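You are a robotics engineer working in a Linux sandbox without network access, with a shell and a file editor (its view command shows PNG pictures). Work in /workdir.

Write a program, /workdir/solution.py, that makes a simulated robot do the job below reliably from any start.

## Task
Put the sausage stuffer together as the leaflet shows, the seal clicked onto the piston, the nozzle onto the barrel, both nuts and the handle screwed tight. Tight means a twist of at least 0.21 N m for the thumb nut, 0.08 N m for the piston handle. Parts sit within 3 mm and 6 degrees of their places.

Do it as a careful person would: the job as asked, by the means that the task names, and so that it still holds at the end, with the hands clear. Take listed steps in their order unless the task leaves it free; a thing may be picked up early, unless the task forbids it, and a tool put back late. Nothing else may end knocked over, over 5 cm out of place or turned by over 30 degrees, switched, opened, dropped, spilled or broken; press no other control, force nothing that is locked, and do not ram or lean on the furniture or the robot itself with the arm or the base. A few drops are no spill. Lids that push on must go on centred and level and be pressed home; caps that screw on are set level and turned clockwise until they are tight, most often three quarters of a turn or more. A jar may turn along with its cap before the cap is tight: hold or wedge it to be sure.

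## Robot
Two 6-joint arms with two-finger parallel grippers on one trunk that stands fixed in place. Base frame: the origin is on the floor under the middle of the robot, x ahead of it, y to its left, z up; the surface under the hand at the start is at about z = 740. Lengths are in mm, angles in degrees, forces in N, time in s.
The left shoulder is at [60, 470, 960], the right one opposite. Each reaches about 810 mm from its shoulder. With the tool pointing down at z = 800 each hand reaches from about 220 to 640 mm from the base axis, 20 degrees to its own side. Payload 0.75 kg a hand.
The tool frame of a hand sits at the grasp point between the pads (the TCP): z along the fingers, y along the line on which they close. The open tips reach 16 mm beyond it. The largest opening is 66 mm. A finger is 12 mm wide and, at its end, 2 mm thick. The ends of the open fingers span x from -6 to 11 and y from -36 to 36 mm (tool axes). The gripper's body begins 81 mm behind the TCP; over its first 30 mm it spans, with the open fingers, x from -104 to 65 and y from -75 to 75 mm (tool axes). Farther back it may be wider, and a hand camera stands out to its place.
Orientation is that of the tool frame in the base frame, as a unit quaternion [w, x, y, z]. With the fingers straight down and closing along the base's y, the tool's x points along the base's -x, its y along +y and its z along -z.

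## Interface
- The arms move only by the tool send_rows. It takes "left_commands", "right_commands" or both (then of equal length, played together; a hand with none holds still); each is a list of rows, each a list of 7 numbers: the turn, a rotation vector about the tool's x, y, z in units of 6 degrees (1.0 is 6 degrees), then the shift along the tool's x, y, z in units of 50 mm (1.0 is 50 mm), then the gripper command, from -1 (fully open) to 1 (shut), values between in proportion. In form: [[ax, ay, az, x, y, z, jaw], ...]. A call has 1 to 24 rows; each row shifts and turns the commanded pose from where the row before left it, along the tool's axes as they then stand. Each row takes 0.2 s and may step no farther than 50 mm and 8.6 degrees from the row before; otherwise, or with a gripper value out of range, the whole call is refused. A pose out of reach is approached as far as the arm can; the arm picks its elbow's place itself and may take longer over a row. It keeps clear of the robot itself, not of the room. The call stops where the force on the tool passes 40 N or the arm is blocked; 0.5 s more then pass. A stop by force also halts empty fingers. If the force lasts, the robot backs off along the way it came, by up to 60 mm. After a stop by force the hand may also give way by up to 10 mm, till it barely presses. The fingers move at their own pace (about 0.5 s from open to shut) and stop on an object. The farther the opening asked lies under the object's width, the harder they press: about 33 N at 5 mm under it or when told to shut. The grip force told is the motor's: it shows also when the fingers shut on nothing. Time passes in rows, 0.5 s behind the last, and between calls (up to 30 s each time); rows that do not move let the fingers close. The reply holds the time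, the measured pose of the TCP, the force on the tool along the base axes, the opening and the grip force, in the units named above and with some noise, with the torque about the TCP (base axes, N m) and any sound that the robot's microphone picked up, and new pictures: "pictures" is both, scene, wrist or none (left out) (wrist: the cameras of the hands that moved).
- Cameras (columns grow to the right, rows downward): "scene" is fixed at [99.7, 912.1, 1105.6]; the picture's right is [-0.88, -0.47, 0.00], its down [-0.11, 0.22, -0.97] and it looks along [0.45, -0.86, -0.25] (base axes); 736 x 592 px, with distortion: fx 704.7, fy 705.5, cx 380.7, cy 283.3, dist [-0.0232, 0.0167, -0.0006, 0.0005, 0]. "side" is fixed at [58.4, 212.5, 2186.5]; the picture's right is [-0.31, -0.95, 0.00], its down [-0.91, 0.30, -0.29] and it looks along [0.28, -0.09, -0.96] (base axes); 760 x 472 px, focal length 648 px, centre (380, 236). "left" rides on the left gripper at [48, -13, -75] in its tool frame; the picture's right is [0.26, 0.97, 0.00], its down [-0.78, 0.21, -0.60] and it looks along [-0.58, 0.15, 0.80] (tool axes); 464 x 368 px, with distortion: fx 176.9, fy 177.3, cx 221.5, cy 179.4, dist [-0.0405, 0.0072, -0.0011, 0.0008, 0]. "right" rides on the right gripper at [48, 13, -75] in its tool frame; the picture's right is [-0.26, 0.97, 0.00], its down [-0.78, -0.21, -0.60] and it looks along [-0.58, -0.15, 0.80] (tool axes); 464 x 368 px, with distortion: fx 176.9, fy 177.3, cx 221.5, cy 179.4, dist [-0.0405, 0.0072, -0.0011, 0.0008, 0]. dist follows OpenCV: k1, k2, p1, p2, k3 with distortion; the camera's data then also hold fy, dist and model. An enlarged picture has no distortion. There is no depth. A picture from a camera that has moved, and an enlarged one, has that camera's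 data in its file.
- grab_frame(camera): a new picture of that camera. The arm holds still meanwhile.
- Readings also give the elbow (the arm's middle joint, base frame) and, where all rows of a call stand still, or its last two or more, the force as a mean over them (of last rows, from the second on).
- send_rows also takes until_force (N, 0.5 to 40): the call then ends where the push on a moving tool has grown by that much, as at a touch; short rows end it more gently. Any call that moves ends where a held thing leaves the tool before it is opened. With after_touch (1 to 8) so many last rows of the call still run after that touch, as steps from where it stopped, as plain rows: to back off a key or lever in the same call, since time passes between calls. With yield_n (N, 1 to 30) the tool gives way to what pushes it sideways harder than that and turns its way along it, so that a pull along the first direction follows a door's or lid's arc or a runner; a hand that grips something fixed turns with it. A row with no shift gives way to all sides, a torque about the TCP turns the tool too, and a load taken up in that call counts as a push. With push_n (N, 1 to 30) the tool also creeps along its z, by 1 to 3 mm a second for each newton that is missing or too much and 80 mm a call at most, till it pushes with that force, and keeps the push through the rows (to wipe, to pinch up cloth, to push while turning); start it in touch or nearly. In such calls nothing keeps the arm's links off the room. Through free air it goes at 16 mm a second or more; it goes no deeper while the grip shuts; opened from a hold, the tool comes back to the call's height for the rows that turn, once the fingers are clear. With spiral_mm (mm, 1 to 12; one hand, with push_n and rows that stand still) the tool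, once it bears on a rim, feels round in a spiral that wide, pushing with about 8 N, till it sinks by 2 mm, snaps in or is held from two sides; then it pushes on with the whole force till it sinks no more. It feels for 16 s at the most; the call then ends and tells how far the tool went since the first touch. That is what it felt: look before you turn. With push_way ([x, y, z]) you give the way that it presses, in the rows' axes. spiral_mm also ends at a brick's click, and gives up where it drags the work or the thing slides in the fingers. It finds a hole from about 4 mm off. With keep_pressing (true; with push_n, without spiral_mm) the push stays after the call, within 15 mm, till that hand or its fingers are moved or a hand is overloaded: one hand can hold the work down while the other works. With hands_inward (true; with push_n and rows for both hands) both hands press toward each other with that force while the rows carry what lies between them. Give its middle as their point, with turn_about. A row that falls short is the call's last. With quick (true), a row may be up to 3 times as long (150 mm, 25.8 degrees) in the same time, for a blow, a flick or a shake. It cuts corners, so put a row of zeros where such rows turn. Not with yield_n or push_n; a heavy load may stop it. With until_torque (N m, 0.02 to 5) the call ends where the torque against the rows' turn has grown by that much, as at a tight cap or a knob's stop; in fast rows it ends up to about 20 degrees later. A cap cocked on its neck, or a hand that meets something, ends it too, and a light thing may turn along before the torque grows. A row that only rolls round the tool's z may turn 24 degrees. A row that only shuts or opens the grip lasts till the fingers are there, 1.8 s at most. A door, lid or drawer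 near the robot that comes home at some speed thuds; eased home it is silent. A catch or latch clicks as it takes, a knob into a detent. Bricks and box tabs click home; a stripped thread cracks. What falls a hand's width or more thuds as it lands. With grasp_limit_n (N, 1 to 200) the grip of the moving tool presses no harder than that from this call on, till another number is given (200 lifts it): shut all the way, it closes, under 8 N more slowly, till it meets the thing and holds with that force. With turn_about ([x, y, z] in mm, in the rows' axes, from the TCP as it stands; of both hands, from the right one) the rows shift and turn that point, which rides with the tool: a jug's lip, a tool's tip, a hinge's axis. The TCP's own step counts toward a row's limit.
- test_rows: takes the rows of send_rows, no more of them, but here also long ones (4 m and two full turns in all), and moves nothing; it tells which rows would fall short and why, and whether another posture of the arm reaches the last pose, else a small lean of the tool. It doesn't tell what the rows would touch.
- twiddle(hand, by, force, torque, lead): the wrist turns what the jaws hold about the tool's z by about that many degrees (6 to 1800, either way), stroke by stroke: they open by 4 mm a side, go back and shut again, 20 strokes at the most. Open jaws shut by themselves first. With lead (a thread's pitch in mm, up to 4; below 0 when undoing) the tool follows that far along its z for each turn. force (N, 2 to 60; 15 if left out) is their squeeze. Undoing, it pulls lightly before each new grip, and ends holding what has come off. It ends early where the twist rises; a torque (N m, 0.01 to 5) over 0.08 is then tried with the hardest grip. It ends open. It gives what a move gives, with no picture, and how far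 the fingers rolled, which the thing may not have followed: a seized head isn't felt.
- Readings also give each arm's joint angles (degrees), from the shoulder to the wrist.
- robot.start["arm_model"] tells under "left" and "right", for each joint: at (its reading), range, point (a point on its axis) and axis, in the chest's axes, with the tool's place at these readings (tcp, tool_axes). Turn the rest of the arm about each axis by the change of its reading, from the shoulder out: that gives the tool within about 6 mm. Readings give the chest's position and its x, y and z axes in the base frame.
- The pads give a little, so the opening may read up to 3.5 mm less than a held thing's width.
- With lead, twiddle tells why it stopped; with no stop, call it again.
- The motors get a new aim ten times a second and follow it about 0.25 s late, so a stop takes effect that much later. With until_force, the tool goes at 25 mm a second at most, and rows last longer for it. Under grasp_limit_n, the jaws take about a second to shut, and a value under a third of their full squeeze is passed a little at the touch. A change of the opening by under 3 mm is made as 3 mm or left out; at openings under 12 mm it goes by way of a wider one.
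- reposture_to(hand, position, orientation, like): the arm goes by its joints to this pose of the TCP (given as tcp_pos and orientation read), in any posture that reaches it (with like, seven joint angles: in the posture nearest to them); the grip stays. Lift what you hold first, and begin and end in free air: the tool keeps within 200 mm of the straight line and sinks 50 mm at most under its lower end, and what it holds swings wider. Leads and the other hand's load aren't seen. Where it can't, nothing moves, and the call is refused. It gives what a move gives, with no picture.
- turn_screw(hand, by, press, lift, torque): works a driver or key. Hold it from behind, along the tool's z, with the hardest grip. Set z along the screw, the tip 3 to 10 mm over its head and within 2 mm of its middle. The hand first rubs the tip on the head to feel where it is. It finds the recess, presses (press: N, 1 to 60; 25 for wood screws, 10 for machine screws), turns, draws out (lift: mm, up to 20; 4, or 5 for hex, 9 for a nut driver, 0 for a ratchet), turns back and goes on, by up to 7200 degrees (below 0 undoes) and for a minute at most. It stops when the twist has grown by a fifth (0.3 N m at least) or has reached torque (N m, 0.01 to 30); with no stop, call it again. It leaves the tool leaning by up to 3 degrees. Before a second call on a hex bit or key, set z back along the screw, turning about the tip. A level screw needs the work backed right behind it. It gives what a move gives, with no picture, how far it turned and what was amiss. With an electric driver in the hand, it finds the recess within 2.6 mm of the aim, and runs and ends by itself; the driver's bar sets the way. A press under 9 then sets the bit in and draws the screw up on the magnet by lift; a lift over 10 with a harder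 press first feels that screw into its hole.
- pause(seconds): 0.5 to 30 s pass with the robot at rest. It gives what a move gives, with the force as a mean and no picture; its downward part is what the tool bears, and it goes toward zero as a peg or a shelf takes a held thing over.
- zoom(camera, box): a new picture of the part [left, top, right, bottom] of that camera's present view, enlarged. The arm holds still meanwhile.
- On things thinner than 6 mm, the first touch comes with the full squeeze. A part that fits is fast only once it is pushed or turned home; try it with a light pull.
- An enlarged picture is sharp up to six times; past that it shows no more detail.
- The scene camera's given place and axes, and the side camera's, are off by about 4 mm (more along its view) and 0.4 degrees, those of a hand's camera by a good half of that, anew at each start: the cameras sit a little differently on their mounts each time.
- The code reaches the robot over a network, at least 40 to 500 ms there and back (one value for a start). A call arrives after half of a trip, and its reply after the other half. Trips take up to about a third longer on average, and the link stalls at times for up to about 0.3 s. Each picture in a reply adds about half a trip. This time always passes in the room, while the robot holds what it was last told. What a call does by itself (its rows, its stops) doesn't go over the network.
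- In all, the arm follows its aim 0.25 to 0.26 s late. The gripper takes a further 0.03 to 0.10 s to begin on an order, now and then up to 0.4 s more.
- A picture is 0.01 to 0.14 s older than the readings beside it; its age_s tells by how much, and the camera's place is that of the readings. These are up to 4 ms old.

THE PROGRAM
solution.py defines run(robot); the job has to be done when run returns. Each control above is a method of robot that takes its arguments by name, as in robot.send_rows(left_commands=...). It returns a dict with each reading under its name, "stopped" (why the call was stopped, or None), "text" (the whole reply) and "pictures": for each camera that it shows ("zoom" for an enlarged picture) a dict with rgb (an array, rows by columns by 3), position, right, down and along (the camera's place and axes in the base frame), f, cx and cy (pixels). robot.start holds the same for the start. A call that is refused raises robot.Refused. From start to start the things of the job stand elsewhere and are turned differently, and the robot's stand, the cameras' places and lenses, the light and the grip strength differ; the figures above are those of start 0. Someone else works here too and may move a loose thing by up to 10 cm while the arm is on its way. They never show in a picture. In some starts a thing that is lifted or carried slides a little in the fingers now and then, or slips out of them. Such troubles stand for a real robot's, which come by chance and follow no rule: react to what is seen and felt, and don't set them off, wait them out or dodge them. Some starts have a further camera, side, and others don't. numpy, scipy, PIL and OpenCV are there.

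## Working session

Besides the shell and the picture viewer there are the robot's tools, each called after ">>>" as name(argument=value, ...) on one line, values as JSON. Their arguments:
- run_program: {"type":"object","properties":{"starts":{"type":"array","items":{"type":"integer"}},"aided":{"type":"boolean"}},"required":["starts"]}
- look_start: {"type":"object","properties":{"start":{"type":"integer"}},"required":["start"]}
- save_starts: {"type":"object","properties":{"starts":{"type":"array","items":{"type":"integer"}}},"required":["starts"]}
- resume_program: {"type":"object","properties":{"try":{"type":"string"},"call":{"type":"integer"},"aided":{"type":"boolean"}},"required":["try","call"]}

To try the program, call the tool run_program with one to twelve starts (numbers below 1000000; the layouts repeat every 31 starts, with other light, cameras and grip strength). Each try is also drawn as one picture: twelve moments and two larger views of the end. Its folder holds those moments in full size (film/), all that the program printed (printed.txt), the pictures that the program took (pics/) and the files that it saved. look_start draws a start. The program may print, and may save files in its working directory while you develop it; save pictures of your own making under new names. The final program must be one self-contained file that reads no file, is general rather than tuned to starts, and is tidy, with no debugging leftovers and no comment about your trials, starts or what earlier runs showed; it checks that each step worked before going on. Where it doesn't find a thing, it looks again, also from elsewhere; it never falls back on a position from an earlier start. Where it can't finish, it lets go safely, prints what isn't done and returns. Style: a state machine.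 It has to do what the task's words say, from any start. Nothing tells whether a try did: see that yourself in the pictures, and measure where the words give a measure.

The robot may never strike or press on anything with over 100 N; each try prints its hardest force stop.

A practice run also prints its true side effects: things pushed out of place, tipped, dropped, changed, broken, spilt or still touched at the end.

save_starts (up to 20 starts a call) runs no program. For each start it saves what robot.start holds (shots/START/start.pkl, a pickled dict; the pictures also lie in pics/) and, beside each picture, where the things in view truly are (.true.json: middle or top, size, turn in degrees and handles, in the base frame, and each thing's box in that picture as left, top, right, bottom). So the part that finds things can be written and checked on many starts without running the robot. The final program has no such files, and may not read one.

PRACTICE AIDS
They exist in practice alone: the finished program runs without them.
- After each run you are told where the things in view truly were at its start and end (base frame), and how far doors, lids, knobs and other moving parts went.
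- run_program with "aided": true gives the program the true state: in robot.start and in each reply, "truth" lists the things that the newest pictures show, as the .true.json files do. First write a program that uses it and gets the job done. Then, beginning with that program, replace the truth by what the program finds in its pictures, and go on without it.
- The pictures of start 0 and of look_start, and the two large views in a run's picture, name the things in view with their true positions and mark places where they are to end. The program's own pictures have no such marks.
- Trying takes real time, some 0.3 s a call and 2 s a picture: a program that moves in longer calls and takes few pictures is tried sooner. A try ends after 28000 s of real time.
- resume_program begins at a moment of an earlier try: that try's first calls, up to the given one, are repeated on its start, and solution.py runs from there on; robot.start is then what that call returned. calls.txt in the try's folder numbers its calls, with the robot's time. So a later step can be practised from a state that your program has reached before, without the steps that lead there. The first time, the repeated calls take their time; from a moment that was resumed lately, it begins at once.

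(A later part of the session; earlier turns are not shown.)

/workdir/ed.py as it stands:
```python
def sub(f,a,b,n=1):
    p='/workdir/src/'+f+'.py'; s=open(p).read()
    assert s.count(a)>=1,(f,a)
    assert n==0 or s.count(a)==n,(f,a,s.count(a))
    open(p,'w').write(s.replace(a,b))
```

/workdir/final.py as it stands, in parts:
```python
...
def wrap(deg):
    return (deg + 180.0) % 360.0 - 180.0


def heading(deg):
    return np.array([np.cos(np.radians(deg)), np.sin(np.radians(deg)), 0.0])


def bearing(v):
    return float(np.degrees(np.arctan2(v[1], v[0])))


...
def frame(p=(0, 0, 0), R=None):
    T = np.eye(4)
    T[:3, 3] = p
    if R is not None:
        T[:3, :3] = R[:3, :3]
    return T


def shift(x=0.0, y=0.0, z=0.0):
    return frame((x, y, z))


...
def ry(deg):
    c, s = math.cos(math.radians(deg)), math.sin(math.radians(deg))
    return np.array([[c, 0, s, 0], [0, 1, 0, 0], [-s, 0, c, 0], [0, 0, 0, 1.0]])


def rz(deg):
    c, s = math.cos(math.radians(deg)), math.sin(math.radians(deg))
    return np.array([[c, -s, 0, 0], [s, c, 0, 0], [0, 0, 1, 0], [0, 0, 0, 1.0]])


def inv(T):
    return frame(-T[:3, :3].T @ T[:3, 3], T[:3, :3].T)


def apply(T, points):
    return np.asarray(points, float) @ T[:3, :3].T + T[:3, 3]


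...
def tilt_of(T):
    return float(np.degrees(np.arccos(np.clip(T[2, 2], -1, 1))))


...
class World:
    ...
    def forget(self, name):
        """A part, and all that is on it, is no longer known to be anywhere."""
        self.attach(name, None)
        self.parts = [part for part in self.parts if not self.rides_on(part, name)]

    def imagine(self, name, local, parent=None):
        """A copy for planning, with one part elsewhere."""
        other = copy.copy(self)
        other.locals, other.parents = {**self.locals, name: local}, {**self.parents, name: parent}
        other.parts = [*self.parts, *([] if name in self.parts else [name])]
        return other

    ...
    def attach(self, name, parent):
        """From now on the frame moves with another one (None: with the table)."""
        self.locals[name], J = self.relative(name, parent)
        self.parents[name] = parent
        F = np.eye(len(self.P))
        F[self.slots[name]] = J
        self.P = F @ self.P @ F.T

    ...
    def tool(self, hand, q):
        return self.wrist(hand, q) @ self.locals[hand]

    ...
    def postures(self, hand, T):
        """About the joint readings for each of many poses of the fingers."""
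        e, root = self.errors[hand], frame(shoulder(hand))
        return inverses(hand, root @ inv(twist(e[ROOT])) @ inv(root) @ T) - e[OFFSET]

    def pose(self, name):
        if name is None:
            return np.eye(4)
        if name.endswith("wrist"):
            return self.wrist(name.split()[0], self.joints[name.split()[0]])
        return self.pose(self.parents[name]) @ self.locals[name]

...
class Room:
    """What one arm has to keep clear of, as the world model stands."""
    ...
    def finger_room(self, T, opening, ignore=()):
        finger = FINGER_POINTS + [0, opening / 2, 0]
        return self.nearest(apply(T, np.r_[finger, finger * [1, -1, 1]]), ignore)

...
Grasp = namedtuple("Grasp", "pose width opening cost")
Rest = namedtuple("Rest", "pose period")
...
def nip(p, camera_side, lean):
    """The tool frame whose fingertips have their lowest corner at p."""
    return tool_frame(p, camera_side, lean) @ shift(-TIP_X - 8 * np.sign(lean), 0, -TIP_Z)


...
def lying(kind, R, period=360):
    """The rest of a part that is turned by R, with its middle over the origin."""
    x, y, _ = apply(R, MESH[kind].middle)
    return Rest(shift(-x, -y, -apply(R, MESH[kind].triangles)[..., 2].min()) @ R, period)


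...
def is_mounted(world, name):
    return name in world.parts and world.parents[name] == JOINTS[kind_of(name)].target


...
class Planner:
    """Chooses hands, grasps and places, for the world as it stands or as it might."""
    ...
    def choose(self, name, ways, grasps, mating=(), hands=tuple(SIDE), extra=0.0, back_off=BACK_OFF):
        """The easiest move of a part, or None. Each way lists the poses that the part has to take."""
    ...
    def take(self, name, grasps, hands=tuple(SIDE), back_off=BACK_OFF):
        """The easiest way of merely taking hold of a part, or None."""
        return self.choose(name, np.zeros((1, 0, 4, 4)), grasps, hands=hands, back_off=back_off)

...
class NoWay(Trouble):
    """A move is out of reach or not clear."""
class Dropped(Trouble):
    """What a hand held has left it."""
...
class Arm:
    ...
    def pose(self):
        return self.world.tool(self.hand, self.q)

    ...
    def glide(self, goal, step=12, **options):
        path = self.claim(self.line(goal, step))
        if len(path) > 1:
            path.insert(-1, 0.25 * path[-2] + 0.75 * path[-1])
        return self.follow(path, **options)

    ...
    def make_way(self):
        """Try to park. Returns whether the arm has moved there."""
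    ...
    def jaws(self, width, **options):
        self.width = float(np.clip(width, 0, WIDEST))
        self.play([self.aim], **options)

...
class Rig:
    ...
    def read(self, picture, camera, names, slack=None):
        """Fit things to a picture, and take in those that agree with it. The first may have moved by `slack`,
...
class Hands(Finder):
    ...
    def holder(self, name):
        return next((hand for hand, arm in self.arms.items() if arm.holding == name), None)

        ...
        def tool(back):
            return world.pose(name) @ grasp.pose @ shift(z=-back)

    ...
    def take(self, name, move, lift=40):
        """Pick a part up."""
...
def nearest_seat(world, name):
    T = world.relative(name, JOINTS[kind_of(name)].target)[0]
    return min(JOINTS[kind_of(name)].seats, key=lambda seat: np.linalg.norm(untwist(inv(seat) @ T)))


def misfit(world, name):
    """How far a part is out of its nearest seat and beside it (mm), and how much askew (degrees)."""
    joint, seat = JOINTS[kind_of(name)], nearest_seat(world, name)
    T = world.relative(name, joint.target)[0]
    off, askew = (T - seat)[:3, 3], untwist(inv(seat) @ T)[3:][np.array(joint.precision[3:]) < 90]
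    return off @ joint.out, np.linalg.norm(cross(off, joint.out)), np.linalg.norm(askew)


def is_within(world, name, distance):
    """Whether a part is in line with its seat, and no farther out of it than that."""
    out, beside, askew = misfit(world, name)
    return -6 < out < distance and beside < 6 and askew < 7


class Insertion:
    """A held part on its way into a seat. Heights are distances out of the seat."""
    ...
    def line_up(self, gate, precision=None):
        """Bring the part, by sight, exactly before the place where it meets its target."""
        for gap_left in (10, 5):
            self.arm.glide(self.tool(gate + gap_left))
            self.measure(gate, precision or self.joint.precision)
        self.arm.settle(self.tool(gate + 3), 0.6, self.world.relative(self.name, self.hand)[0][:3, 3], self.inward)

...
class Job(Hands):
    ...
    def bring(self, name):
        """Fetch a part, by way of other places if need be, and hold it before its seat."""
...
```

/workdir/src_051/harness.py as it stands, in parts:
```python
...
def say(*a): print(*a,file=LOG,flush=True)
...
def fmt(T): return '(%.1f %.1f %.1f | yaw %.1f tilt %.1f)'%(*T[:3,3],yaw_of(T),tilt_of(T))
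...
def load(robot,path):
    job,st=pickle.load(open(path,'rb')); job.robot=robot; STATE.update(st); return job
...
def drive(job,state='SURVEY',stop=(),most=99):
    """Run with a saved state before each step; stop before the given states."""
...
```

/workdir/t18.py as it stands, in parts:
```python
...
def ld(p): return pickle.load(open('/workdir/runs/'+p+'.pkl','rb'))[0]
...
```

```bash
cd /workdir && cat src/world.py; grep -n "FLANGE\|HUB_TOP" src/parts.py | head; cat t18.py; cat ed.py; ls runs | tail -50 | tr '\n' ' '
```

```text
from see import *

# ------------------------------------------------------------- world model

CAMERA_MOUNT = {"left": frame((47.7, -12.6, -75), turn((-31.16, -24.0, 72.47))),
                "right": frame((47.7, 12.6, -75), turn((-25.66, -33.4, 100.8)))}
MID_POSTURE = np.array([40.0, 20.0, 85.0, 0.0, 70.0, 0.0])
DRIFT = np.array([0.04, 0.04, 0.06, 0.1, 0.1, 0.1])
# An arm's errors: joint offsets, their slopes, their local drift, the shoulder's pose, two link lengths.
OFFSET, SLOPE, LOCAL, ROOT, LINKS = slice(0, 6), slice(6, 12), slice(12, 18), slice(18, 24), slice(24, 26)
ARM_SIGMA = np.r_[1.2, 1, 1, 3.5, 2.5, 2.5, 0.3, 0.4, 0.4, 0.3, 0.3, 0.1, DRIFT, 4, 4, 3, 0.6, 0.6, 0.01, 1.5, 1.5]
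EXACT = (0.01,) * 6


class World:
    """A Kalman filter over a tree of frames: the arms' errors, the cameras and the parts."""

    def __init__(self):
        self.P = np.diag(np.tile(ARM_SIGMA, 2) ** 2)
        self.errors = {hand: np.zeros(len(ARM_SIGMA)) for hand in SIDE}
        self.slots = {hand + " wrist": slice(k * len(ARM_SIGMA), (k + 1) * len(ARM_SIGMA))
                      for k, hand in enumerate(SIDE)}
        self.joints, self.openings = {}, {}
        self.parents, self.locals, self.parts = {}, {}, []
        self.dead_ends, self.screwing = [], None
        for hand in SIDE:
            self.put(hand, np.eye(4), (0.4, 0.4, 0.7, 0.1, 0.1, 0.1), hand + " wrist")
            self.put(hand + " camera", CAMERA_MOUNT[hand], (2, 2, 4, 0.25, 0.25, 0.25), hand + " wrist")

    def put(self, name, local, sigmas, parent=None):
        """Set a frame anew, with the uncertainty `sigmas` in its own axes."""
        if name not in self.slots:
            self.slots[name] = slice(len(self.P), len(self.P) + 6)
            self.P = np.pad(self.P, (0, 6))
        self.parents[name], self.locals[name] = parent, local
        self.parts = self.parts + [part for part in self.parents if kind_of(part) in MESH
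                                   and part not in self.parts and self.rides_on(part, name)]
        self.P[self.slots[name]] = self.P[:, self.slots[name]] = 0
        self.loosen(name, sigmas)

    def forget(self, name):
        """A part, and all that is on it, is no longer known to be anywhere."""
        self.attach(name, None)
        self.parts = [part for part in self.parts if not self.rides_on(part, name)]

    def imagine(self, name, local, parent=None):
        """A copy for planning, with one part elsewhere."""
        other = copy.copy(self)
        other.locals, other.parents = {**self.locals, name: local}, {**self.parents, name: parent}
        other.parts = [*self.parts, *([] if name in self.parts else [name])]
        return other

    def loosen(self, name, sigmas, pivot=np.eye(4)):
        """A frame may have moved by `sigmas`, about the frame `pivot` fixed in it."""
        A = carry(inv(pivot))
        self.P[self.slots[name], self.slots[name]] += A @ np.diag(np.square(sigmas)) @ A.T

    def pivot(self, name):
        """The frame in a part about which it is apt to move: the hand that holds it, or its middle, set level."""
        if self.parents[name] in SIDE:
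            return inv(self.locals[name])
        return frame(MESH[kind_of(name)].middle * [1, 1, tilt_of(self.pose(name)) > 30], self.pose(name)[:3, :3].T)

    def loosened(self, name, sigmas):
        """A copy in which a part may have moved by `sigmas` about its pivot."""
        other = copy.copy(self)
        other.P = self.P.copy()
        other.loosen(name, sigmas, self.pivot(name))
        return other

    def spun(self, name, angle):
        """A copy in which a part has turned about its axis, without what is on it."""
        other, slot, A = self.loosened(name, EXACT), self.slots[name], carry(rz(angle))
        other.locals = {part: rz(-angle) @ T if self.parents[part] == name else T for part, T in self.locals.items()}
        other.locals[name] = self.locals[name] @ rz(angle)
        other.P[slot] = A @ other.P[slot]
        other.P[:, slot] = other.P[:, slot] @ A.T
        other.loosen(name, (0.5, 0.5, 0.2, 0.1, 0.1, 6))
        return other

    def attach(self, name, parent):
        """From now on the frame moves with another one (None: with the table)."""
        self.locals[name], J = self.relative(name, parent)
        self.parents[name] = parent
        F = np.eye(len(self.P))
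        F[self.slots[name]] = J
        self.P = F @ self.P @ F.T

    def move_joints(self, hand, q):
        if hand in self.joints:
            keep = math.exp(-0.5 * np.linalg.norm((q - self.joints[hand]) * [1, 1, 1, 0.5, 0.5, 0.3]) / 20)
            k = self.slots[hand + " wrist"].start + np.arange(LOCAL.start, LOCAL.stop)
            self.errors[hand][LOCAL] *= keep
            self.P[k] *= keep
            self.P[:, k] *= keep
            self.P[k, k] += (1 - keep ** 2) * DRIFT ** 2
        self.joints[hand] = q

    def wrist(self, hand, q, with_jacobian=False):
        """Where the tool frame truly is when the joints read q."""
        e, spread = self.errors[hand], (q - MID_POSTURE) / 60
        tool, points, axes = chain(hand, q + e[OFFSET] + e[SLOPE] * spread + e[LOCAL])
        links, root = unit(np.diff(points[1:4], axis=0)), frame(shoulder(hand))
        T = root @ twist(e[ROOT]) @ inv(root) @ frame(e[LINKS] @ links) @ tool
        if not with_jacobian:
            return T
        Rt = tool[:3, :3].T
        joints = np.vstack([Rt @ np.radians(cross(axes, tool[:3, 3] - points)).T, Rt @ axes.T])
        return T, np.c_[joints, joints * spread, joints, carry(inv(root) @ tool), np.r_[Rt @ links.T, np.zeros((3, 2))]]

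    def tool(self, hand, q):
        return self.wrist(hand, q) @ self.locals[hand]

    def solve(self, hand, T, near):
        """The joint readings near `near` at which the fingers truly have the pose T, or None."""
        q = near
        for _ in range(3):
            q = inverse(hand, T @ inv(self.tool(hand, q)) @ forward(hand, q), q)
            if q is None:
                break
        return q

    def postures(self, hand, T):
        """About the joint readings for each of many poses of the fingers."""
        e, root = self.errors[hand], frame(shoulder(hand))
        return inverses(hand, root @ inv(twist(e[ROOT])) @ inv(root) @ T) - e[OFFSET]

    def pose(self, name):
        if name is None:
            return np.eye(4)
        if name.endswith("wrist"):
            return self.wrist(name.split()[0], self.joints[name.split()[0]])
        return self.pose(self.parents[name]) @ self.locals[name]

    def locate(self, name):
        """A frame's pose, and its twist for a change of the state."""
        J = np.zeros((6, len(self.P)))
        if name is None:
            return np.eye(4), J
        if name.endswith("wrist"):
            T, J[:, self.slots[name]] = self.wrist(name.split()[0], self.joints[name.split()[0]], True)
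            return T, J
        T, J = self.locate(self.parents[name])
        J = carry(self.locals[name]) @ J
        J[:, self.slots[name]] += np.eye(6)
        return T @ self.locals[name], J

    def relative(self, name, other):
        (T, J), (S, K) = self.locate(name), self.locate(other)
        L = inv(S) @ T
        return L, J - carry(L) @ K

    def doubt(self, name, other=None, pivot=np.eye(4)):
        """The uncertainty of one frame (at `pivot`) against another."""
        J = carry(pivot) @ self.relative(name, other)[1]
        return np.sqrt(np.diag(J @ self.P @ J.T))

    def nudge(self, dx):
        for name, slot in self.slots.items():
            if name.endswith("wrist"):
                self.errors[name.split()[0]] += dx[slot]
            else:
                self.locals[name] = self.locals[name] @ twist(dx[slot])

    def update(self, name, other, measured, information, gradient, noise):
        """Take in a measured pose of one frame in another."""
        applied = np.zeros(len(self.P))
        for _ in range(3):
            T, J = self.relative(name, other)
            gain = self.P @ J.T @ np.linalg.inv(np.eye(6) + information @ (J @ self.P @ J.T + noise))
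            dx = gain @ (information @ (untwist(inv(T) @ measured) + J @ applied) + gradient)
            self.nudge(dx - applied)
            applied = dx
        self.P = self.P - gain @ information @ J @ self.P
        self.P = (self.P + self.P.T) / 2

    def rides_on(self, name, carrier):
        return name is not None and (name == carrier or self.rides_on(self.parents.get(name), carrier))

    def footing(self, name):
        """The part at the bottom of the stack that a part is in; None if a hand holds it."""
        if name not in self.parts:
            return None
        return name if self.parents[name] is None else self.footing(self.parents[name])

    def group(self, name):
        """The parts that move with a frame, with their poses in it."""
        back = inv(self.pose(name))
        return [(part, back @ self.pose(part)) for part in self.parts if self.rides_on(part, name)]

    def meshes(self, name):
        return fingers(self.openings[name]) if name in SIDE else [(MESH[kind_of(name)], np.eye(4))]

    def screens(self, camera, without):
        """Everything that may hide something, in the camera's frame."""
        back = inv(self.pose(camera))
        found = [(mesh, back @ self.pose(name) @ local) for name in self.parts + list(SIDE)
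                 if name != without and kind_of(name) != "tray" for mesh, local in self.meshes(name)]
        for hand in SIDE:
            if not camera.startswith(hand):
                points = chain(hand, self.joints[hand])[1]
                found.append((GRIPPER_MESH[hand], back @ self.pose(hand)))
                found += [(LINK_MESH, back @ frame(a, swing(UP, b - a))) for a, b in zip(points[1:3], points[2:4])]
        return found

    def expect(self, name, camera):
        """A thing's expected pose before a camera, its uncertainty, and the part of that due to the picture."""
        T, J = self.relative(name, camera)
        ray = T[:3, :3].T @ T[:3, 3]
        noise = np.diag(np.square([0.12, 0.12, 0.12, 0.1, 0.1, 0.1]))
        noise[:3, :3] += np.outer(ray, ray) * 0.006 ** 2
        return T, J @ self.P @ J.T + noise, noise

    def fit(self, picture, camera, name):
        T, covariance, _ = self.expect(name, camera)
        return Fit(picture, self.meshes(name), T, covariance, self.screens(camera, name))

    def accept(self, camera, name, fit):
        self.update(name, camera, fit.pose, fit.information, fit.gradient, self.expect(name, camera)[2])
9:FLANGE, HUB_TOP, ROD_TOP, PISTON_TOP = 8.0, 20.0, 175.0, 184.0
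43:    head = [(0, 0), (34, 0), (36, 2), (36, FLANGE), (29, FLANGE), (29, HUB_TOP - 1.5), (27.5, HUB_TOP), (0, HUB_TOP)]
44:    rod = [(0, HUB_TOP), (8, HUB_TOP), (8, ROD_TOP), (0, ROD_TOP)]
import sys; sys.path.insert(0,'/workdir/src')
import os; os.makedirs('/tmp/off',exist_ok=True); os.chdir('/tmp/off')
from harness import *
def why(room,q,opening,load=()):
    T=room.world.tool(room.hand,q); f=FINGER_POINTS+[0,opening/2,0]; j=chain(room.hand,q)[1]
    out=[]
    sets=[('fing',apply(T,np.r_[f,f*[1,-1,1]]),0),('body',apply(T,BODY_POINTS[room.hand]),2),('arm',np.r_[np.linspace(j[2],j[3],9),np.linspace(j[3],apply(T,(0,0,-150)),3)],40)]+[(n,apply(T@l,PART_POINTS[kind_of(n)]),0) for n,l in load]
    for n,p,m in sets:
        d=room.distances(p).min(1)-m+1000*np.isin(room.names,[a for a,_ in load]); out.append('%s:%s %.0f'%(n,room.names[d.argmin()],d.min()))
    return ' '.join(out)
def show(job,hand,goal,opening=None):
    W=job.world; a=job.arms[hand]; room=Room(W,hand); q=W.solve(hand,goal,W.postures(hand,goal)); opening=max(opening or 0,a.opening)
    print(hand,fmt(a.pose),np.round(a.q),why(room,a.q,opening,a.load)); print(' ->',fmt(goal),np.round(q),why(room,q,opening,a.load))
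    for r in (40,90,150):
        for q0 in (a.q,q):
            h=lifted(hand,q0,r); print('  lift',r,None if h is None else (np.round(h),np.round([room.clearance(x,opening,a.load) for x in between(hand,q0,h)])))
    print('route',route(room,a.q,q,opening,a.load) is not None)
def ld(p): return pickle.load(open('/workdir/runs/'+p+'.pkl','rb'))[0]
home=lambda hand: tool_frame((310, 420 * SIDE[hand], 1070), 180 - 12 * SIDE[hand])
if __name__=='__main__':
    j=ld('038_start2/state_68'); m=Planner(j.world).direct('barrel'); show(j,'left',j.world.pose('barrel')@m.grasp.pose@shift(z=-110),26)
    j=ld('038_start2/state_158'); m=Planner(j.world).direct('seal'); show(j,'right',j.world.pose('seal')@m.grasp.pose@shift(z=-110),26);show(j,'right',j.world.pose('seal')@m.grasp.pose@shift(z=-45),26)
    j=ld('038_start4/state_51'); show(j,'right',home('right'))
    j=ld('038_start4/state_232'); P=Planner(j.world); w=P.onward('left',P.ways_in('nozzle'),['base','barrel']); show(j,'left',w[0]@inv(j.world.locals['nozzle']))
def sub(f,a,b,n=1):
    p='/workdir/src/'+f+'.py'; s=open(p).read()
    assert s.count(a)>=1,(f,a)
    assert n==0 or s.count(a)==n,(f,a,s.count(a))
    open(p,'w').write(s.replace(a,b))
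042_start29 043_start29 044_start34 044_start43 044_start45 044_start47 044_start48 044_start49 044_start51 044_start56 044_start59 044_start60 044_start61 044_start86 045_start62 045_start63 045_start64 045_start65 045_start67 045_start68 045_start69 045_start70 045_start71 045_start72 045_start73 045_start74 046_start72 047_start72 048_start72 049_start73 050_start68 051_start64 052_start1001 052_start1002 052_start1003 052_start1004 052_start1005 052_start1006 052_start1007 052_start1008 052_start1009 052_start1010 052_start1011 052_start1012 053_start1003 054_start1003 055_start1003 056_start1003 057_start1003 058_start1003 
```

```bash
cd /workdir && python3 - <<'E'
from ed import sub
sub('arm','''        room, near = Room(self.world, self.hand), self.world.postures(self.hand, goal)
        self.width = self.width if opening is None else opening
''','''        room, near = Room(self.world, self.hand), self.world.postures(self.hand, goal)
        if opening is not None:
            if opening > self.opening + 3 and room.finger_room(self.pose, opening) < 8:
                self.make_way()
            self.width = opening
''')
sub('arm','''        """Go to a pose of the fingers by a way that is clear."""''','''        """Go to a pose of the fingers by a way that is clear. They are opened only where there is room."""''')
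sub('plan','''    "seal": [Rest(np.eye(4), 1)],''','''    "seal": [Rest(np.eye(4), 1), lying("seal", ry(19))],''')
sub('plan','''RESTS[kind][:1 if kind == "nozzle" else 2]''','''RESTS[kind][:1 if kind in ("nozzle", "seal") else 2]''')
sub('plan','''PRESS_GAP = 6.0''','''# Grasps for the seal where it lies askew on the piston's head.
ASKEW_GRASPS = [Grasp(rz(around) @ nip((32.9, -2 * np.sign(side * lean), z), side, lean), 7, opening, cost + z / 2)
                for around in range(0, 360, 15) for side in (90, -90) for lean in (70, 54, 38, -28, -44, -60)
                for z in (4, 6.5) for opening, cost in ((22, 0), (16, 1))]
PRESS_GAP = 6.0''')
sub('job','''        if not is_mounted(world, "seal"):
            insertion = self.bring("seal")
            insertion.line_up(insertion.joint.entry)
            insertion.arm.glide(insertion.tool(22), 10)
''','''        if not self.holder("seal") and is_within(world, "seal", 6):
            world.attach("seal", "piston")
        if not is_mounted(world, "seal"):
            insertion = self.thread_seal()
            insertion.arm.glide(insertion.tool(22), 10)
''')
sub('job','''    def see_seal(self):''','''    def thread_seal(self):
        """Get the seal into a hand and round the piston's rod, or over its end."""
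        world = self.world
        if self.holder("seal") or misfit(world, "seal")[1] > 25:
            insertion = self.bring("seal")
            insertion.line_up(insertion.joint.entry)
            return insertion
        seat = nearest_seat(world, "seal")
        way = [world.pose("piston") @ shift(z=height) @ seat for height in (22, 0)]
        move = Planner(world).choose("seal", [way], ASKEW_GRASPS, ["piston"])
        if move is None:
            raise NoWay("the seal can't be lifted off the piston's head")
        self.take("seal", move, 25)
        return Insertion(self, move.hand, seat)

    def see_seal(self):''')
E
cat > t30.py <<'E'
from t18 import *
import time
j=ld('054_start1003/state_292'); W=j.world
print(fmt(W.pose('piston')),fmt(W.pose('seal')))
rng=np.random.default_rng(0)
for off,tilt,z in ((15,22,14),(5,11,14),(20,20,12),(10,17,11)):
  for a in range(0,360,45):
    T=shift(*W.pose('piston')[:3,3])@rz(a)@shift(off,0,z)@ry(tilt)@rz(rng.uniform(0,360))
    w=W.imagine('seal',T); seat=nearest_seat(w,'seal'); t=time.time()
    way=[w.pose('piston')@shift(z=h)@seat for h in (22,0)]
    m=Planner(w).choose('seal',[way],ASKEW_GRASPS,['piston'])
    if m:
        G=T@m.grasp.pose; tip=apply(G,(0,0,16))
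        print(off,a,m.hand,'cost %.1f'%m.cost,'open',m.grasp.opening,'around %.0f'%wrap(bearing(tip-T[:3,3])-a),'lean %.0f'%(180-tilt_of(m.grasp.pose)),'%.1fs'%(time.time()-t))
    else: print(off,a,None,'%.1fs'%(time.time()-t))
E
python3 t30.py
```

```text
(468.9 -370.2 744.1 | yaw 38.9 tilt 0.1) (469.5 -355.6 749.9 | yaw -2.7 tilt 21.8)
15 0 right cost 8.0 open 22 around -24 lean 54 0.2s
15 45 right cost 5.1 open 22 around -17 lean 44 0.2s
15 90 right cost 8.1 open 22 around -10 lean 44 0.3s
15 135 right cost 9.2 open 22 around 34 lean 54 0.3s
15 180 right cost 5.1 open 22 around 12 lean 44 0.2s
15 225 right cost 5.1 open 22 around -20 lean 44 0.2s
15 270 None 0.3s
15 315 right cost 5.8 open 22 around 17 lean 44 0.2s
5 0 None 0.2s
5 45 right cost 6.8 open 16 around 134 lean 44 0.2s
5 90 right cost 9.3 open 22 around 123 lean 54 0.3s
5 135 right cost 6.0 open 22 around -126 lean 44 0.2s
5 180 right cost 7.6 open 22 around -118 lean 44 0.2s
5 225 right cost 6.3 open 22 around 124 lean 44 0.2s
5 270 right cost 6.8 open 22 around -119 lean 44 0.2s
5 315 right cost 5.9 open 22 around -124 lean 44 0.2s
20 0 right cost 7.0 open 22 around 24 lean 54 0.2s
20 45 right cost 5.2 open 22 around -10 lean 44 0.2s
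20 90 right cost 7.0 open 22 around -21 lean 44 0.3s
20 135 right cost 7.4 open 22 around 21 lean 44 0.3s
20 180 right cost 5.1 open 22 around -9 lean 44 0.2s
20 225 right cost 5.1 open 22 around -19 lean 44 0.2s
20 270 right cost 14.9 open 22 around -140 lean 54 0.3s
20 315 right cost 6.6 open 22 around 17 lean 44 0.2s
10 0 right cost 8.4 open 16 around -22 lean 44 0.2s
10 45 right cost 7.2 open 16 around -21 lean 44 0.2s
10 90 right cost 9.8 open 16 around -25 lean 44 0.2s
10 135 right cost 8.7 open 16 around 27 lean 44 0.2s
10 180 right cost 7.2 open 16 around -12 lean 44 0.2s
10 225 right cost 7.1 open 16 around -30 lean 44 0.2s
10 270 right cost 9.7 open 22 around -132 lean 44 0.2s
10 315 right cost 7.2 open 16 around -135 lean 44 0.2s
```

```bash
cd /workdir && python3 - <<'E'
from ed import sub
sub('job','''        seat = nearest_seat(world, "seal")
        way = [world.pose("piston") @ shift(z=height) @ seat for height in (22, 0)]
        move = Planner(world).choose("seal", [way], ASKEW_GRASPS, ["piston"])
        if move is None:
            raise NoWay("the seal can't be lifted off the piston's head")
        self.take("seal", move, 25)
        return Insertion(self, move.hand, seat)
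''','''        piston, seat = world.pose("piston"), nearest_seat(world, "seal")
        ways = [[piston @ shift(z=height) @ seat @ rz(angle) for height in (22, 0)] for angle in (0, 20, -20)]
        move = Planner(world).choose("seal", ways, ASKEW_GRASPS, ["piston"], extra=np.array([0, 2, 2]))
        if move is None:
            raise NoWay("the seal can't be lifted off the piston's head")
        self.take("seal", move, 25)
        return Insertion(self, move.hand, inv(piston) @ move.way[-1])
''')
E
cat > solution.py <<'E'
import sys; sys.path.insert(0,'/workdir/src')
from harness import *
def run(robot):
    job=load(robot,'/workdir/runs/054_start1003/state_223.pkl'); job.troubles=Counter(); drive(job,'RECOVER',stop=('PISTON',),most=4)
E
for d in runs/044_*; do echo $d $(grep -B1 "STATE SEAL" $d/log.txt | head -1); done
```

```text
runs/044_start34 SAVED 142 at call 142
runs/044_start43 SAVED 177 at call 177
runs/044_start45 SAVED 148 at call 148
runs/044_start47 SAVED 172 at call 172
runs/044_start48 SAVED 158 at call 158
runs/044_start49 SAVED 143 at call 143
runs/044_start51 SAVED 195 at call 195
runs/044_start56 SAVED 230 at call 230
runs/044_start59 SAVED 156 at call 156
runs/044_start60 SAVED 211 at call 211
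runs/044_start61 SAVED 195 at call 195
runs/044_start86 SAVED 148 at call 148
```

>>> resume_program(try="054_start1003", call=223)

```text
start 1003: the program ran to its end; ended at 530 s after 104 calls; force stops 0; side effects: none; picture: runs/059_start1003/film.png
truly, at the start (base frame, mm): stuffer base middle [391.0, 51.0, 826.0], turned 139.0 degrees; stuffer barrel middle [453.0, 466.0, 799.0], turned -87.0 degrees; stuffer piston middle [474.0, -361.0, 836.0], turned -87.0 degrees; guide bridge middle [375.0, -270.0, 751.0], turned 86.0 degrees; sausage nozzle middle [339.0, 326.0, 764.0], turned -87.0 degrees; piston seal middle [467.0, -241.0, 750.0], turned -87.0 degrees; thumb nut middle [270.0, 406.0, 754.0], turned 91.0 degrees; thumb nut middle [302.0, -346.0, 754.0], turned 26.0 degrees; piston handle middle [243.0, -308.0, 759.0], turned -90.0 degrees; parts tray middle [386.0, -306.0, 745.0], turned -87.0 degrees; oregano shaker middle [645.0, -201.0, 786.0], turned -90.0 degrees; fennel shaker middle [645.0, -277.0, 786.0], turned -90.0 degrees; parmesan shaker middle [645.0, -353.0, 786.0], turned -90.0 degrees; parts tray middle [645.0, -315.0, 745.0], turned -90.0 degrees; parts tray middle [393.0, 403.0, 752.0], turned -87.0 degrees; checked napkin middle [711.0, 1.0, 764.0], its own corners [[616.0, -13.0, 741.0], [667.0, 84.0, 740.0], [750.0, 71.0, 741.0], [738.0, -130.0, 743.0]], 24% lying open
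truly, at the end (base frame, mm): stuffer base middle [314.0, -33.0, 826.0], turned 103.0 degrees; stuffer barrel middle [330.0, -29.0, 814.0], turned 104.0 degrees; stuffer piston middle [476.0, -359.0, 836.0], turned -86.0 degrees; guide bridge middle [375.0, -270.0, 751.0], turned 86.0 degrees; sausage nozzle middle [415.0, -7.0, 781.0], turned 104.0 degrees; piston seal middle [476.0, -359.0, 758.0], turned 73.0 degrees; thumb nut middle [270.0, 406.0, 754.0], turned 91.0 degrees; thumb nut middle [302.0, -346.0, 754.0], turned 26.0 degrees; piston handle middle [243.0, -307.0, 759.0], turned -90.0 degrees; parts tray middle [386.0, -306.0, 745.0], turned -87.0 degrees; parmesan shaker middle [645.0, -353.0, 786.0], turned -90.0 degrees; fennel shaker middle [645.0, -277.0, 786.0], turned -90.0 degrees; parts tray middle [645.0, -315.0, 745.0], turned -90.0 degrees; chili shaker middle [645.0, -429.0, 786.0], turned -90.0 degrees; oregano shaker middle [645.0, -201.0, 786.0], turned -90.0 degrees; parts tray middle [393.0, 403.0, 752.0], turned -87.0 degrees
RECOVER
SEAL
trouble: the seal is not on the piston
RECOVER
SEAL
PISTON
not done: piston, bridge, first nut, second nut, handle
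```

```bash
cd /workdir && cut -c1-200 runs/059_start1003/log.txt
```

```text
SAVED 223 at call 223
STATE RECOVER clock 354 real 407
  pic 126 scene f=2383: base 0.81 n783 s1.0 w1 0.1 -0.2 -0.0 0.0 0.0 0.0
  pic 127 right f=1059: seal* REJECT 0.42 n344 s3.2 w6 0.1 -0.3 -17.3 -0.8 -0.3 -0.1
  pic 128 right f=1046: seal* 0.48 n296 s1.8 w5 -1.8 -1.7 -7.9 -0.0 0.0 -0.0
  pic 129 right f=1046: seal* 0.73 n467 s5.2 w9 -4.2 -15.1 5.2 1.7 -0.5 -0.1
  pic 130 right f=914: piston 0.78 n484 s2.7 w23 -9.1 -11.5 0.7 -0.0 -0.2 15.5
  pic 131 right f=529: bridge 0.93 n232 s1.0 w2 -0.6 -0.6 -1.7 -0.1 0.0 -0.0
  pic 132 left f=1023: first nut 1.10 n82 s0.9 w1 -0.1 0.1 -0.9 -0.0 -0.0 -0.0
  pic 133 right f=1032: second nut 0.90 n94 s0.5 w1 -0.1 -0.2 -0.5 -0.0 0.0 -0.0
  pic 134 right f=771: handle 0.78 n177 s1.8 w1 0.6 0.7 -0.5 0.0 -0.0 -0.0
 RECOVERED SEAL seal(468.5 -367.9 754.0 | yaw -146.1 tilt 1.9)
SAVED 240 at call 240
STATE SEAL clock 372 real 432
  pic 135 right f=866: piston* 0.71 n385 s3.2 w5 0.7 -0.8 -0.1 0.0 0.1 7.4; seal REJECT 0.40 n334 s2.6 w13 -3.2 -1.1 9.6 1.7 1.2 -0.1
  pic 136 right f=876: piston* 0.70 n389 s0.9 w4 -0.2 0.2 -0.2 -0.0 0.1 0.5; seal REJECT 0.48 n240 s2.6 w13 -0.4 -0.7 -10.5 -1.5 -0.6 0.0
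  pic 137 right f=670: piston 0.87 n455 s1.0 w3 -0.4 0.3 0.5 0.1 0.0 0.2; seal REJECT 0.27 n369 s3.0 w9 0.1 0.0 -6.1 -7.8 7.1 0.0
  pic 138 right f=682: piston 0.95 n465 s0.7 w2 -0.4 -0.1 0.3 0.0 0.0 0.2; seal REJECT 0.34 n329 s2.8 w11 0.3 -0.9 -10.3 -3.6 -1.5 0.0
  pic 139 right f=682: piston 0.90 n464 s1.0 w2 -0.2 0.4 0.4 0.1 0.0 0.1; seal REJECT 0.29 n409 s2.2 w13 5.6 -1.8 -0.2 -2.8 5.3 0.1
TROUBLE SEAL Trouble('the seal is not on the piston') call 251
   at run > go > fit_seal > press_seal > see_seal
SAVED 251 at call 251
STATE RECOVER clock 396 real 455
  pic 140 scene f=2383: base 0.81 n783 s0.6 w1 0.1 -0.2 -0.1 0.0 0.0 0.0
  pic 141 right f=1058: seal* REJECT 0.41 n347 s2.7 w8 2.3 -1.9 -13.3 -0.8 -1.5 0.0
  pic 142 right f=1059: seal* 0.49 n298 s1.9 w4 -1.5 -1.3 -8.3 0.1 -0.0 -0.1
  pic 143 right f=1059: seal* 0.46 n343 s1.1 w2 0.3 0.2 -3.7 -0.0 0.2 -0.2
  pic 144 sweep right seal f=303 step 3.7 1.1s: 0.39 (468 -355); 0.25 (569 -483); 0.24 (362 -481)
  pic 145 sweep right seal f=1060 step 4.2 0.1s: 0.86 (467 -354)
  pic 146 try right seal tilt19 level f=1060 score 0.40 n324 s0.8 (468.7 -353.6 756.3 | yaw -116.3 tilt 19.0)
  pic 147 try right seal tilt19 lean f=1060 score 0.38 n302 s1.8 (469.2 -352.3 755.1 | yaw -121.0 tilt 30.8)
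  pic 148 try right seal tilt0 level f=1060 score 0.38 n275 s0.6 (468.4 -353.5 744.1 | yaw 0.9 tilt 0.0)
  pic 149 try right seal tilt0 lean f=1060 score 0.96 n475 s5.0 (468.4 -354.6 756.6 | yaw 0.6 tilt 23.3)
  pic 150 try right seal tilt19 level f=1060 score 0.70 n482 s1.2 (468.4 -353.3 756.7 | yaw 91.4 tilt 19.2)
  pic 151 try right seal tilt19 lean f=1060 score 0.96 n474 s0.9 (468.3 -354.6 756.8 | yaw 91.1 tilt 23.3)
  pic 152 try right seal tilt19 level f=1060 score 0.66 n488 s2.9 (468.9 -353.3 756.8 | yaw 98.8 tilt 19.2)
  pic 153 try right seal tilt19 lean f=1060 score 0.96 n475 s1.8 (468.3 -354.6 756.8 | yaw 122.9 tilt 23.3)
  pic 154 try right seal tilt0 level f=1060 score 0.38 n277 s0.7 (468.4 -353.5 744.2 | yaw 1.5 tilt 0.0)
  pic 155 try right seal tilt0 lean f=1060 score 0.68 n443 s3.7 (468.3 -353.5 751.3 | yaw 2.4 tilt 20.1)
  pic 156 right f=831: piston 0.86 n473 s0.7 w3 -0.6 0.4 1.1 0.0 0.0 0.0
  pic 157 right f=759: bridge 1.02 n339 s1.3 w2 1.3 -1.2 -2.1 -0.1 -0.1 -0.1
  pic 158 left f=1021: first nut 1.10 n79 s1.4 w1 0.2 0.3 -0.7 -0.0 -0.0 -0.0
  pic 159 right f=1052: second nut 1.05 n104 s0.8 w1 0.3 -0.5 -0.6 -0.0 0.0 0.0
  pic 160 right f=908: handle 0.67 n239 s0.6 w1 -0.5 0.1 -1.0 0.0 -0.0 -0.1
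 RECOVERED SEAL seal(468.7 -354.5 756.4 | yaw 122.9 tilt 23.3)
SAVED 271 at call 271
STATE SEAL clock 426 real 493
 REACH seal right cost 9.9 lean 49 (468.7 -354.5 756.4 | yaw 122.9 tilt 23.3) to (469.1 -369.3 761.2 | yaw 102.6 tilt 0.1) call 271
  pic 161 right f=602: seal 0.95 n516 s1.5 w5 -2.1 -0.2 1.5 -0.1 0.2 -0.0
  pic 162 right f=444: seal 0.91 n406 s0.5 w2 0.1 0.2 -0.2 0.0 -0.1 -0.1
  pic 163 right f=509: seal 0.86 n484 s1.0 w2 -0.3 0.1 -0.2 0.0 0.0 0.1
  gripped tool (463.8 -316.9 765.8 | yaw 21.7 tilt 131.6) open 5.8 F [-0.4  0.3 -0. ] M [-0.02 -0.02 -0.06] call 286
  pic 164 right f=347: seal 0.78 n295 s2.3 w10 -2.1 -4.2 -1.3 0.3 -1.2 4.8
  pic 165 right f=359: seal 0.79 n279 s1.2 w4 -0.2 0.0 0.3 1.3 -0.8 0.1
  pic 166 right f=313: piston* 0.65 n351 s4.7 w5 2.4 -2.6 0.2 -0.3 0.0 8.8; seal 0.85 n243 s0.7 w2 -0.0 -0.1 0.0 0.5 -0.2 0.1
  pic 167 scene f=4311: piston* 0.57 n285 s1.5 w2 7.3 -2.5 2.7 0.0 -0.0 0.1; seal 0.74 n103 s0.9 w2 -4.5 0.1 -1.5 0.3 -0.2 -0.0
  pic 168 scene f=4311: piston* 0.65 n267 s0.8 w1 5.9 -1.5 2.4 0.0 0.0 0.0; seal 0.85 n120 s1.6 w1 -2.2 -0.3 -0.2 0.2 0.0 0.1
  lined up sd[0.4 0.2 0.3 0.3 0.3 1. ] seal h 4.9 (-0.4 -0.4 4.9 | yaw -54.1 tilt 0.3) F [-2.1 -0.8  1.3] open 5.8 call 298
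  push(0,) seal h 0.5 (-0.8 -0.9 0.5 | yaw -53.8 tilt 0.3) F [-0.   0.4  1.2] open 5.8 call 299
  pic 169 right f=442: piston 0.96 n334 s3.4 w6 -0.0 -0.2 0.4 -0.1 -0.1 6.8; seal 0.95 n253 s0.3 w6 -0.1 0.3 -0.6 0.3 -0.3 0.0
  pic 170 scene f=4335: piston 0.79 n213 s0.6 w1 5.1 -1.8 2.1 0.0 -0.0 -0.0; seal 0.90 n242 s0.7 w2 1.1 -0.1 0.8 -0.1 0.3 0.0
 SEAL (0.1 0.3 9.4 | yaw -13.8 tilt 0.2)
  pic 171 right f=352: piston 1.01 n402 s2.0 w3 0.4 -1.0 0.8 0.1 -0.1 0.2; seal 0.90 n329 s1.0 w1 0.4 -0.2 -0.9 -0.0 -0.1 -0.0
  pic 172 right f=433: piston 1.02 n595 s0.9 w2 0.0 -0.1 -0.0 -0.0 -0.1 0.2; seal 0.92 n445 s1.0 w1 0.1 -0.1 -0.7 -0.0 -0.0 0.0
  call 318 send_rows None heard: snap
  pic 173 right f=876: piston 0.92 n391 s0.5 w4 -0.3 -0.4 0.3 0.0 0.0 -0.2; seal 0.87 n295 s0.6 w13 1.3 -0.5 -1.7 0.0 -0.0 -0.1
  pic 174 right f=677: piston 1.00 n438 s1.0 w4 -0.0 0.5 0.8 0.0 -0.0 0.0; seal 0.97 n375 s0.8 w3 -0.9 -0.5 -0.5 0.0 -0.0 -0.1
 SEAL (0.0 -0.0 8.1 | yaw -14.0 tilt 0.0)
SAVED 327 at call 327
STATE PISTON clock 529 real 620
END done ['barrel', 'nozzle', 'seal'] clock 529 real 620
```

```bash
cd /workdir && cat > solution.py <<'E'
import sys; sys.path.insert(0,'/workdir/src')
from harness import *
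T={34:142,43:177,45:148,47:172,48:158,49:143,51:195,59:156,60:211,61:195,86:148}
def pick(robot):
    def clock(s): return float(open('/workdir/runs/044_start%d/calls.txt'%s).read().split('\n')[T[s]-1].split()[1])
    s=min(T,key=lambda s:abs(clock(s)-robot.start['clock'])); say('start',s); return s
def run(robot):
    s=pick(robot); rng=np.random.default_rng(s); left=[1]; o=Insertion.line_up
    def line_up(self,*a,**k):
        if self.name=='seal' and left:
            left.pop(); d=rng.uniform(3,16)*heading(rng.uniform(0,360)); say('DROP',d)
            self.arm.glide(frame(d)@self.tool(self.joint.entry+rng.uniform(8,30)))
            self.arm.holding=None; self.arm.jaws(self.arm.opening+12); self.world.forget('seal'); raise Dropped('let fall')
        return o(self,*a,**k)
    Insertion.line_up=line_up
    job=load(robot,'/workdir/runs/044_start%d/state_%d.pkl'%(s,T[s])); job.troubles=Counter(); drive(job,'SEAL',stop=('PISTON',),most=5)
E
```

```text
(no output)
```

>>> resume_program(try="044_start34", call=142)

```text
start 34: the program ran to its end; ended at 542 s after 165 calls; force stops 0; side effects: none; picture: runs/060_start34/film.png
truly, at the start (base frame, mm): stuffer base middle [501.0, -191.0, 826.0], turned -80.0 degrees; stuffer barrel middle [538.0, 195.0, 799.0], turned -94.0 degrees; stuffer piston middle [508.0, -588.0, 836.0], turned -94.0 degrees; guide bridge middle [368.0, -551.0, 751.0], turned -5.0 degrees; sausage nozzle middle [407.0, 70.0, 764.0], turned -94.0 degrees; piston seal middle [516.0, -468.0, 750.0], turned -94.0 degrees; thumb nut middle [358.0, 250.0, 754.0], turned -75.0 degrees; thumb nut middle [348.0, -338.0, 750.0], turned -131.0 degrees; piston handle middle [321.0, -440.0, 759.0], turned 79.0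 degrees; parts tray middle [471.0, 140.0, 752.0], turned -94.0 degrees; parts tray middle [427.0, -522.0, 745.0], turned -94.0 degrees; oregano shaker middle [695.0, -451.0, 786.0], turned -90.0 degrees
truly, at the end (base frame, mm): stuffer base middle [501.0, -191.0, 826.0], turned -80.0 degrees; stuffer barrel middle [485.0, -194.0, 814.0], turned -80.0 degrees; stuffer piston middle [502.0, -590.0, 836.0], turned -90.0 degrees; guide bridge middle [368.0, -551.0, 751.0], turned -6.0 degrees; sausage nozzle middle [398.0, -209.0, 781.0], turned -81.0 degrees; piston seal middle [502.0, -590.0, 758.0], turned -125.0 degrees; thumb nut middle [358.0, 250.0, 754.0], turned -75.0 degrees; thumb nut middle [348.0, -338.0, 750.0], turned -131.0 degrees; piston handle middle [321.0, -440.0, 759.0], turned 79.0 degrees; parts tray middle [427.0, -522.0, 745.0], turned -94.0 degrees; fennel shaker middle [695.0, -527.0, 786.0], turned -90.0 degrees; parmesan shaker middle [695.0, -603.0, 786.0], turned -90.0 degrees; oregano shaker middle [695.0, -451.0, 786.0], turned -90.0 degrees; parts tray middle [695.0, -565.0, 745.0], turned -90.0 degrees; chili shaker middle [695.0, -679.0, 786.0], turned -90.0 degrees
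SEAL
trouble: let fall
RECOVER
SEAL
trouble: the seal is not on the piston
RECOVER
SEAL
trouble: the seal is not on the piston
RECOVER
SEAL
PISTON
not done: piston, bridge, first nut, second nut, handle
```

>>> resume_program(try="044_start45", call=148)

```text
start 45: the program ran to its end; ended at 502 s after 147 calls; force stops 0; side effects: none; picture: runs/061_start45/film.png
truly, at the start (base frame, mm): stuffer base middle [437.0, -32.0, 826.0], turned -111.0 degrees; stuffer barrel middle [473.0, 348.0, 799.0], turned -91.0 degrees; stuffer piston middle [478.0, -413.0, 836.0], turned -81.0 degrees; guide bridge middle [370.0, -369.0, 751.0], turned -81.0 degrees; sausage nozzle middle [350.0, 215.0, 764.0], turned -91.0 degrees; piston seal middle [455.0, -256.0, 750.0], turned -46.0 degrees; thumb nut middle [278.0, 337.0, 754.0], turned -128.0 degrees; thumb nut middle [305.0, -398.0, 754.0], turned -40.0 degrees; piston handle middle [270.0, -272.0, 759.0], turned 136.0 degrees; parts tray middle [409.0, 289.0, 752.0], turned -91.0 degrees; parts tray middle [385.0, -367.0, 745.0], turned -81.0 degrees; leaflet middle [701.0, 248.0, 873.0], turned -90.0 degrees
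truly, at the end (base frame, mm): stuffer base middle [388.0, -39.0, 826.0], turned -69.0 degrees; stuffer barrel middle [373.0, -45.0, 814.0], turned -69.0 degrees; stuffer piston middle [476.0, -412.0, 836.0], turned -81.0 degrees; guide bridge middle [370.0, -369.0, 751.0], turned -81.0 degrees; sausage nozzle middle [291.0, -76.0, 781.0], turned -69.0 degrees; piston seal middle [476.0, -412.0, 758.0], turned 83.0 degrees; thumb nut middle [278.0, 338.0, 754.0], turned -128.0 degrees; thumb nut middle [305.0, -398.0, 754.0], turned -40.0 degrees; piston handle middle [270.0, -272.0, 759.0], turned 136.0 degrees; parts tray middle [385.0, -367.0, 745.0], turned -81.0 degrees; chili shaker middle [645.0, -529.0, 786.0], turned -90.0 degrees; parmesan shaker middle [645.0, -453.0, 786.0], turned -90.0 degrees; parts tray middle [645.0, -415.0, 745.0], turned -90.0 degrees; parts tray middle [409.0, 290.0, 752.0], turned -91.0 degrees; fennel shaker middle [645.0, -377.0, 786.0], turned -90.0 degrees; oregano shaker middle [645.0, -301.0, 786.0], turned -90.0 degrees
SEAL
trouble: let fall
RECOVER
SEAL
trouble: the seal is not on the piston
RECOVER
SEAL
PISTON
not done: piston, bridge, first nut, second nut, handle
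```

>>> resume_program(try="044_start49", call=143)

```text
start 49: the program ran to its end; ended at 667 s after 260 calls; force stops 0; side effects: none; picture: runs/062_start49/film.png
truly, at the start (base frame, mm): stuffer base middle [486.0, 154.0, 826.0], turned 174.0 degrees; stuffer barrel middle [510.0, 474.0, 799.0], turned -97.0 degrees; stuffer piston middle [515.0, -293.0, 836.0], turned -22.0 degrees; guide bridge middle [434.0, -226.0, 751.0], turned -87.0 degrees; sausage nozzle middle [374.0, 354.0, 764.0], turned -97.0 degrees; piston seal middle [507.0, -134.0, 750.0], turned 165.0 degrees; thumb nut middle [467.0, 364.0, 754.0], turned -45.0 degrees; thumb nut middle [412.0, -45.0, 750.0], turned -84.0 degrees; piston handle middle [332.0, -129.0, 759.0], turned -1.0 degrees; parts tray middle [449.0, -225.0, 745.0], turned -87.0 degrees; oregano shaker middle [695.0, -151.0, 786.0], turned -90.0 degrees; fennel shaker middle [695.0, -227.0, 786.0], turned -90.0 degrees; parts tray middle [440.0, 422.0, 752.0], turned -97.0 degrees
truly, at the end (base frame, mm): stuffer base middle [387.0, 116.0, 826.0], turned -139.0 degrees; stuffer barrel middle [376.0, 128.0, 814.0], turned -139.0 degrees; stuffer piston middle [510.0, -294.0, 836.0], turned -22.0 degrees; guide bridge middle [434.0, -226.0, 751.0], turned -87.0 degrees; sausage nozzle middle [318.0, 194.0, 780.0], turned -138.0 degrees; piston seal middle [510.0, -294.0, 758.0], turned 129.0 degrees; thumb nut middle [467.0, 364.0, 754.0], turned -45.0 degrees; thumb nut middle [412.0, -45.0, 750.0], turned -84.0 degrees; piston handle middle [332.0, -129.0, 759.0], turned -1.0 degrees; parts tray middle [449.0, -225.0, 745.0], turned -87.0 degrees; fennel shaker middle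 [695.0, -227.0, 786.0], turned -90.0 degrees; parmesan shaker middle [695.0, -303.0, 786.0], turned -90.0 degrees; parts tray middle [695.0, -265.0, 745.0], turned -90.0 degrees; oregano shaker middle [695.0, -151.0, 786.0], turned -90.0 degrees; chili shaker middle [695.0, -379.0, 786.0], turned -90.0 degrees; parts tray middle [440.0, 422.0, 752.0], turned -97.0 degrees
SEAL
trouble: let fall
RECOVER
SEAL
trouble: the right arm can't reach
RECOVER
SEAL
trouble: the seal is not on the piston
RECOVER
SEAL
trouble: the seal is not on the piston
RECOVER
SEAL
trouble: the seal is not on the piston
RECOVER
SEAL
PISTON
not done: piston, bridge, first nut, second nut, handle
```

>>> resume_program(try="044_start86", call=148)

```text
start 86: the program ran to its end; ended at 517 s after 127 calls; force stops 0; side effects: none; picture: runs/063_start86/film.png
truly, at the start (base frame, mm): stuffer base middle [362.0, 10.0, 826.0], turned -52.0 degrees; stuffer barrel middle [433.0, 417.0, 799.0], turned -92.0 degrees; stuffer piston middle [427.0, -395.0, 836.0], turned -88.0 degrees; guide bridge middle [325.0, -338.0, 751.0], turned -88.0 degrees; sausage nozzle middle [307.0, 287.0, 764.0], turned -92.0 degrees; piston seal middle [423.0, -275.0, 750.0], turned -88.0 degrees; thumb nut middle [315.0, 448.0, 754.0], turned 81.0 degrees; thumb nut middle [410.0, -148.0, 750.0], turned 138.0 degrees; piston handle middle [227.0, -392.0, 759.0], turned -105.0 degrees; parts tray middle [367.0, 359.0, 752.0], turned -92.0 degrees; parts tray middle [340.0, -338.0, 745.0], turned -88.0 degrees; oregano shaker middle [595.0, -251.0, 786.0], turned -90.0 degrees; fennel shaker middle [595.0, -327.0, 786.0], turned -90.0 degrees; checked napkin middle [661.0, -49.0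, 764.0], its own corners [[566.0, -63.0, 741.0], [617.0, 35.0, 740.0], [700.0, 21.0, 741.0], [688.0, -179.0, 743.0]], 24% lying open
truly, at the end (base frame, mm): stuffer base middle [331.0, -18.0, 826.0], turned -41.0 degrees; stuffer barrel middle [320.0, -30.0, 814.0], turned -42.0 degrees; stuffer piston middle [431.0, -393.0, 836.0], turned -87.0 degrees; guide bridge middle [325.0, -338.0, 751.0], turned -88.0 degrees; sausage nozzle middle [262.0, -96.0, 781.0], turned -42.0 degrees; piston seal middle [431.0, -393.0, 758.0], turned -92.0 degrees; thumb nut middle [315.0, 447.0, 754.0], turned 81.0 degrees; thumb nut middle [410.0, -148.0, 750.0], turned 138.0 degrees; piston handle middle [227.0, -392.0, 759.0], turned -105.0 degrees; chili shaker middle [595.0, -479.0, 786.0], turned -90.0 degrees; parmesan shaker middle [595.0, -403.0, 786.0], turned -90.0 degrees; parts tray middle [340.0, -338.0, 745.0], turned -88.0 degrees; parts tray middle [595.0, -365.0, 745.0], turned -90.0 degrees; fennel shaker middle [595.0, -327.0, 786.0], turned -90.0 degrees; parts tray middle [367.0, 359.0, 752.0], turned -92.0 degrees; oregano shaker middle [595.0, -251.0, 786.0], turned -90.0 degrees
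SEAL
trouble: let fall
RECOVER
SEAL
trouble: the seal is not on the piston
RECOVER
SEAL
PISTON
not done: piston, bridge, first nut, second nut, handle
```

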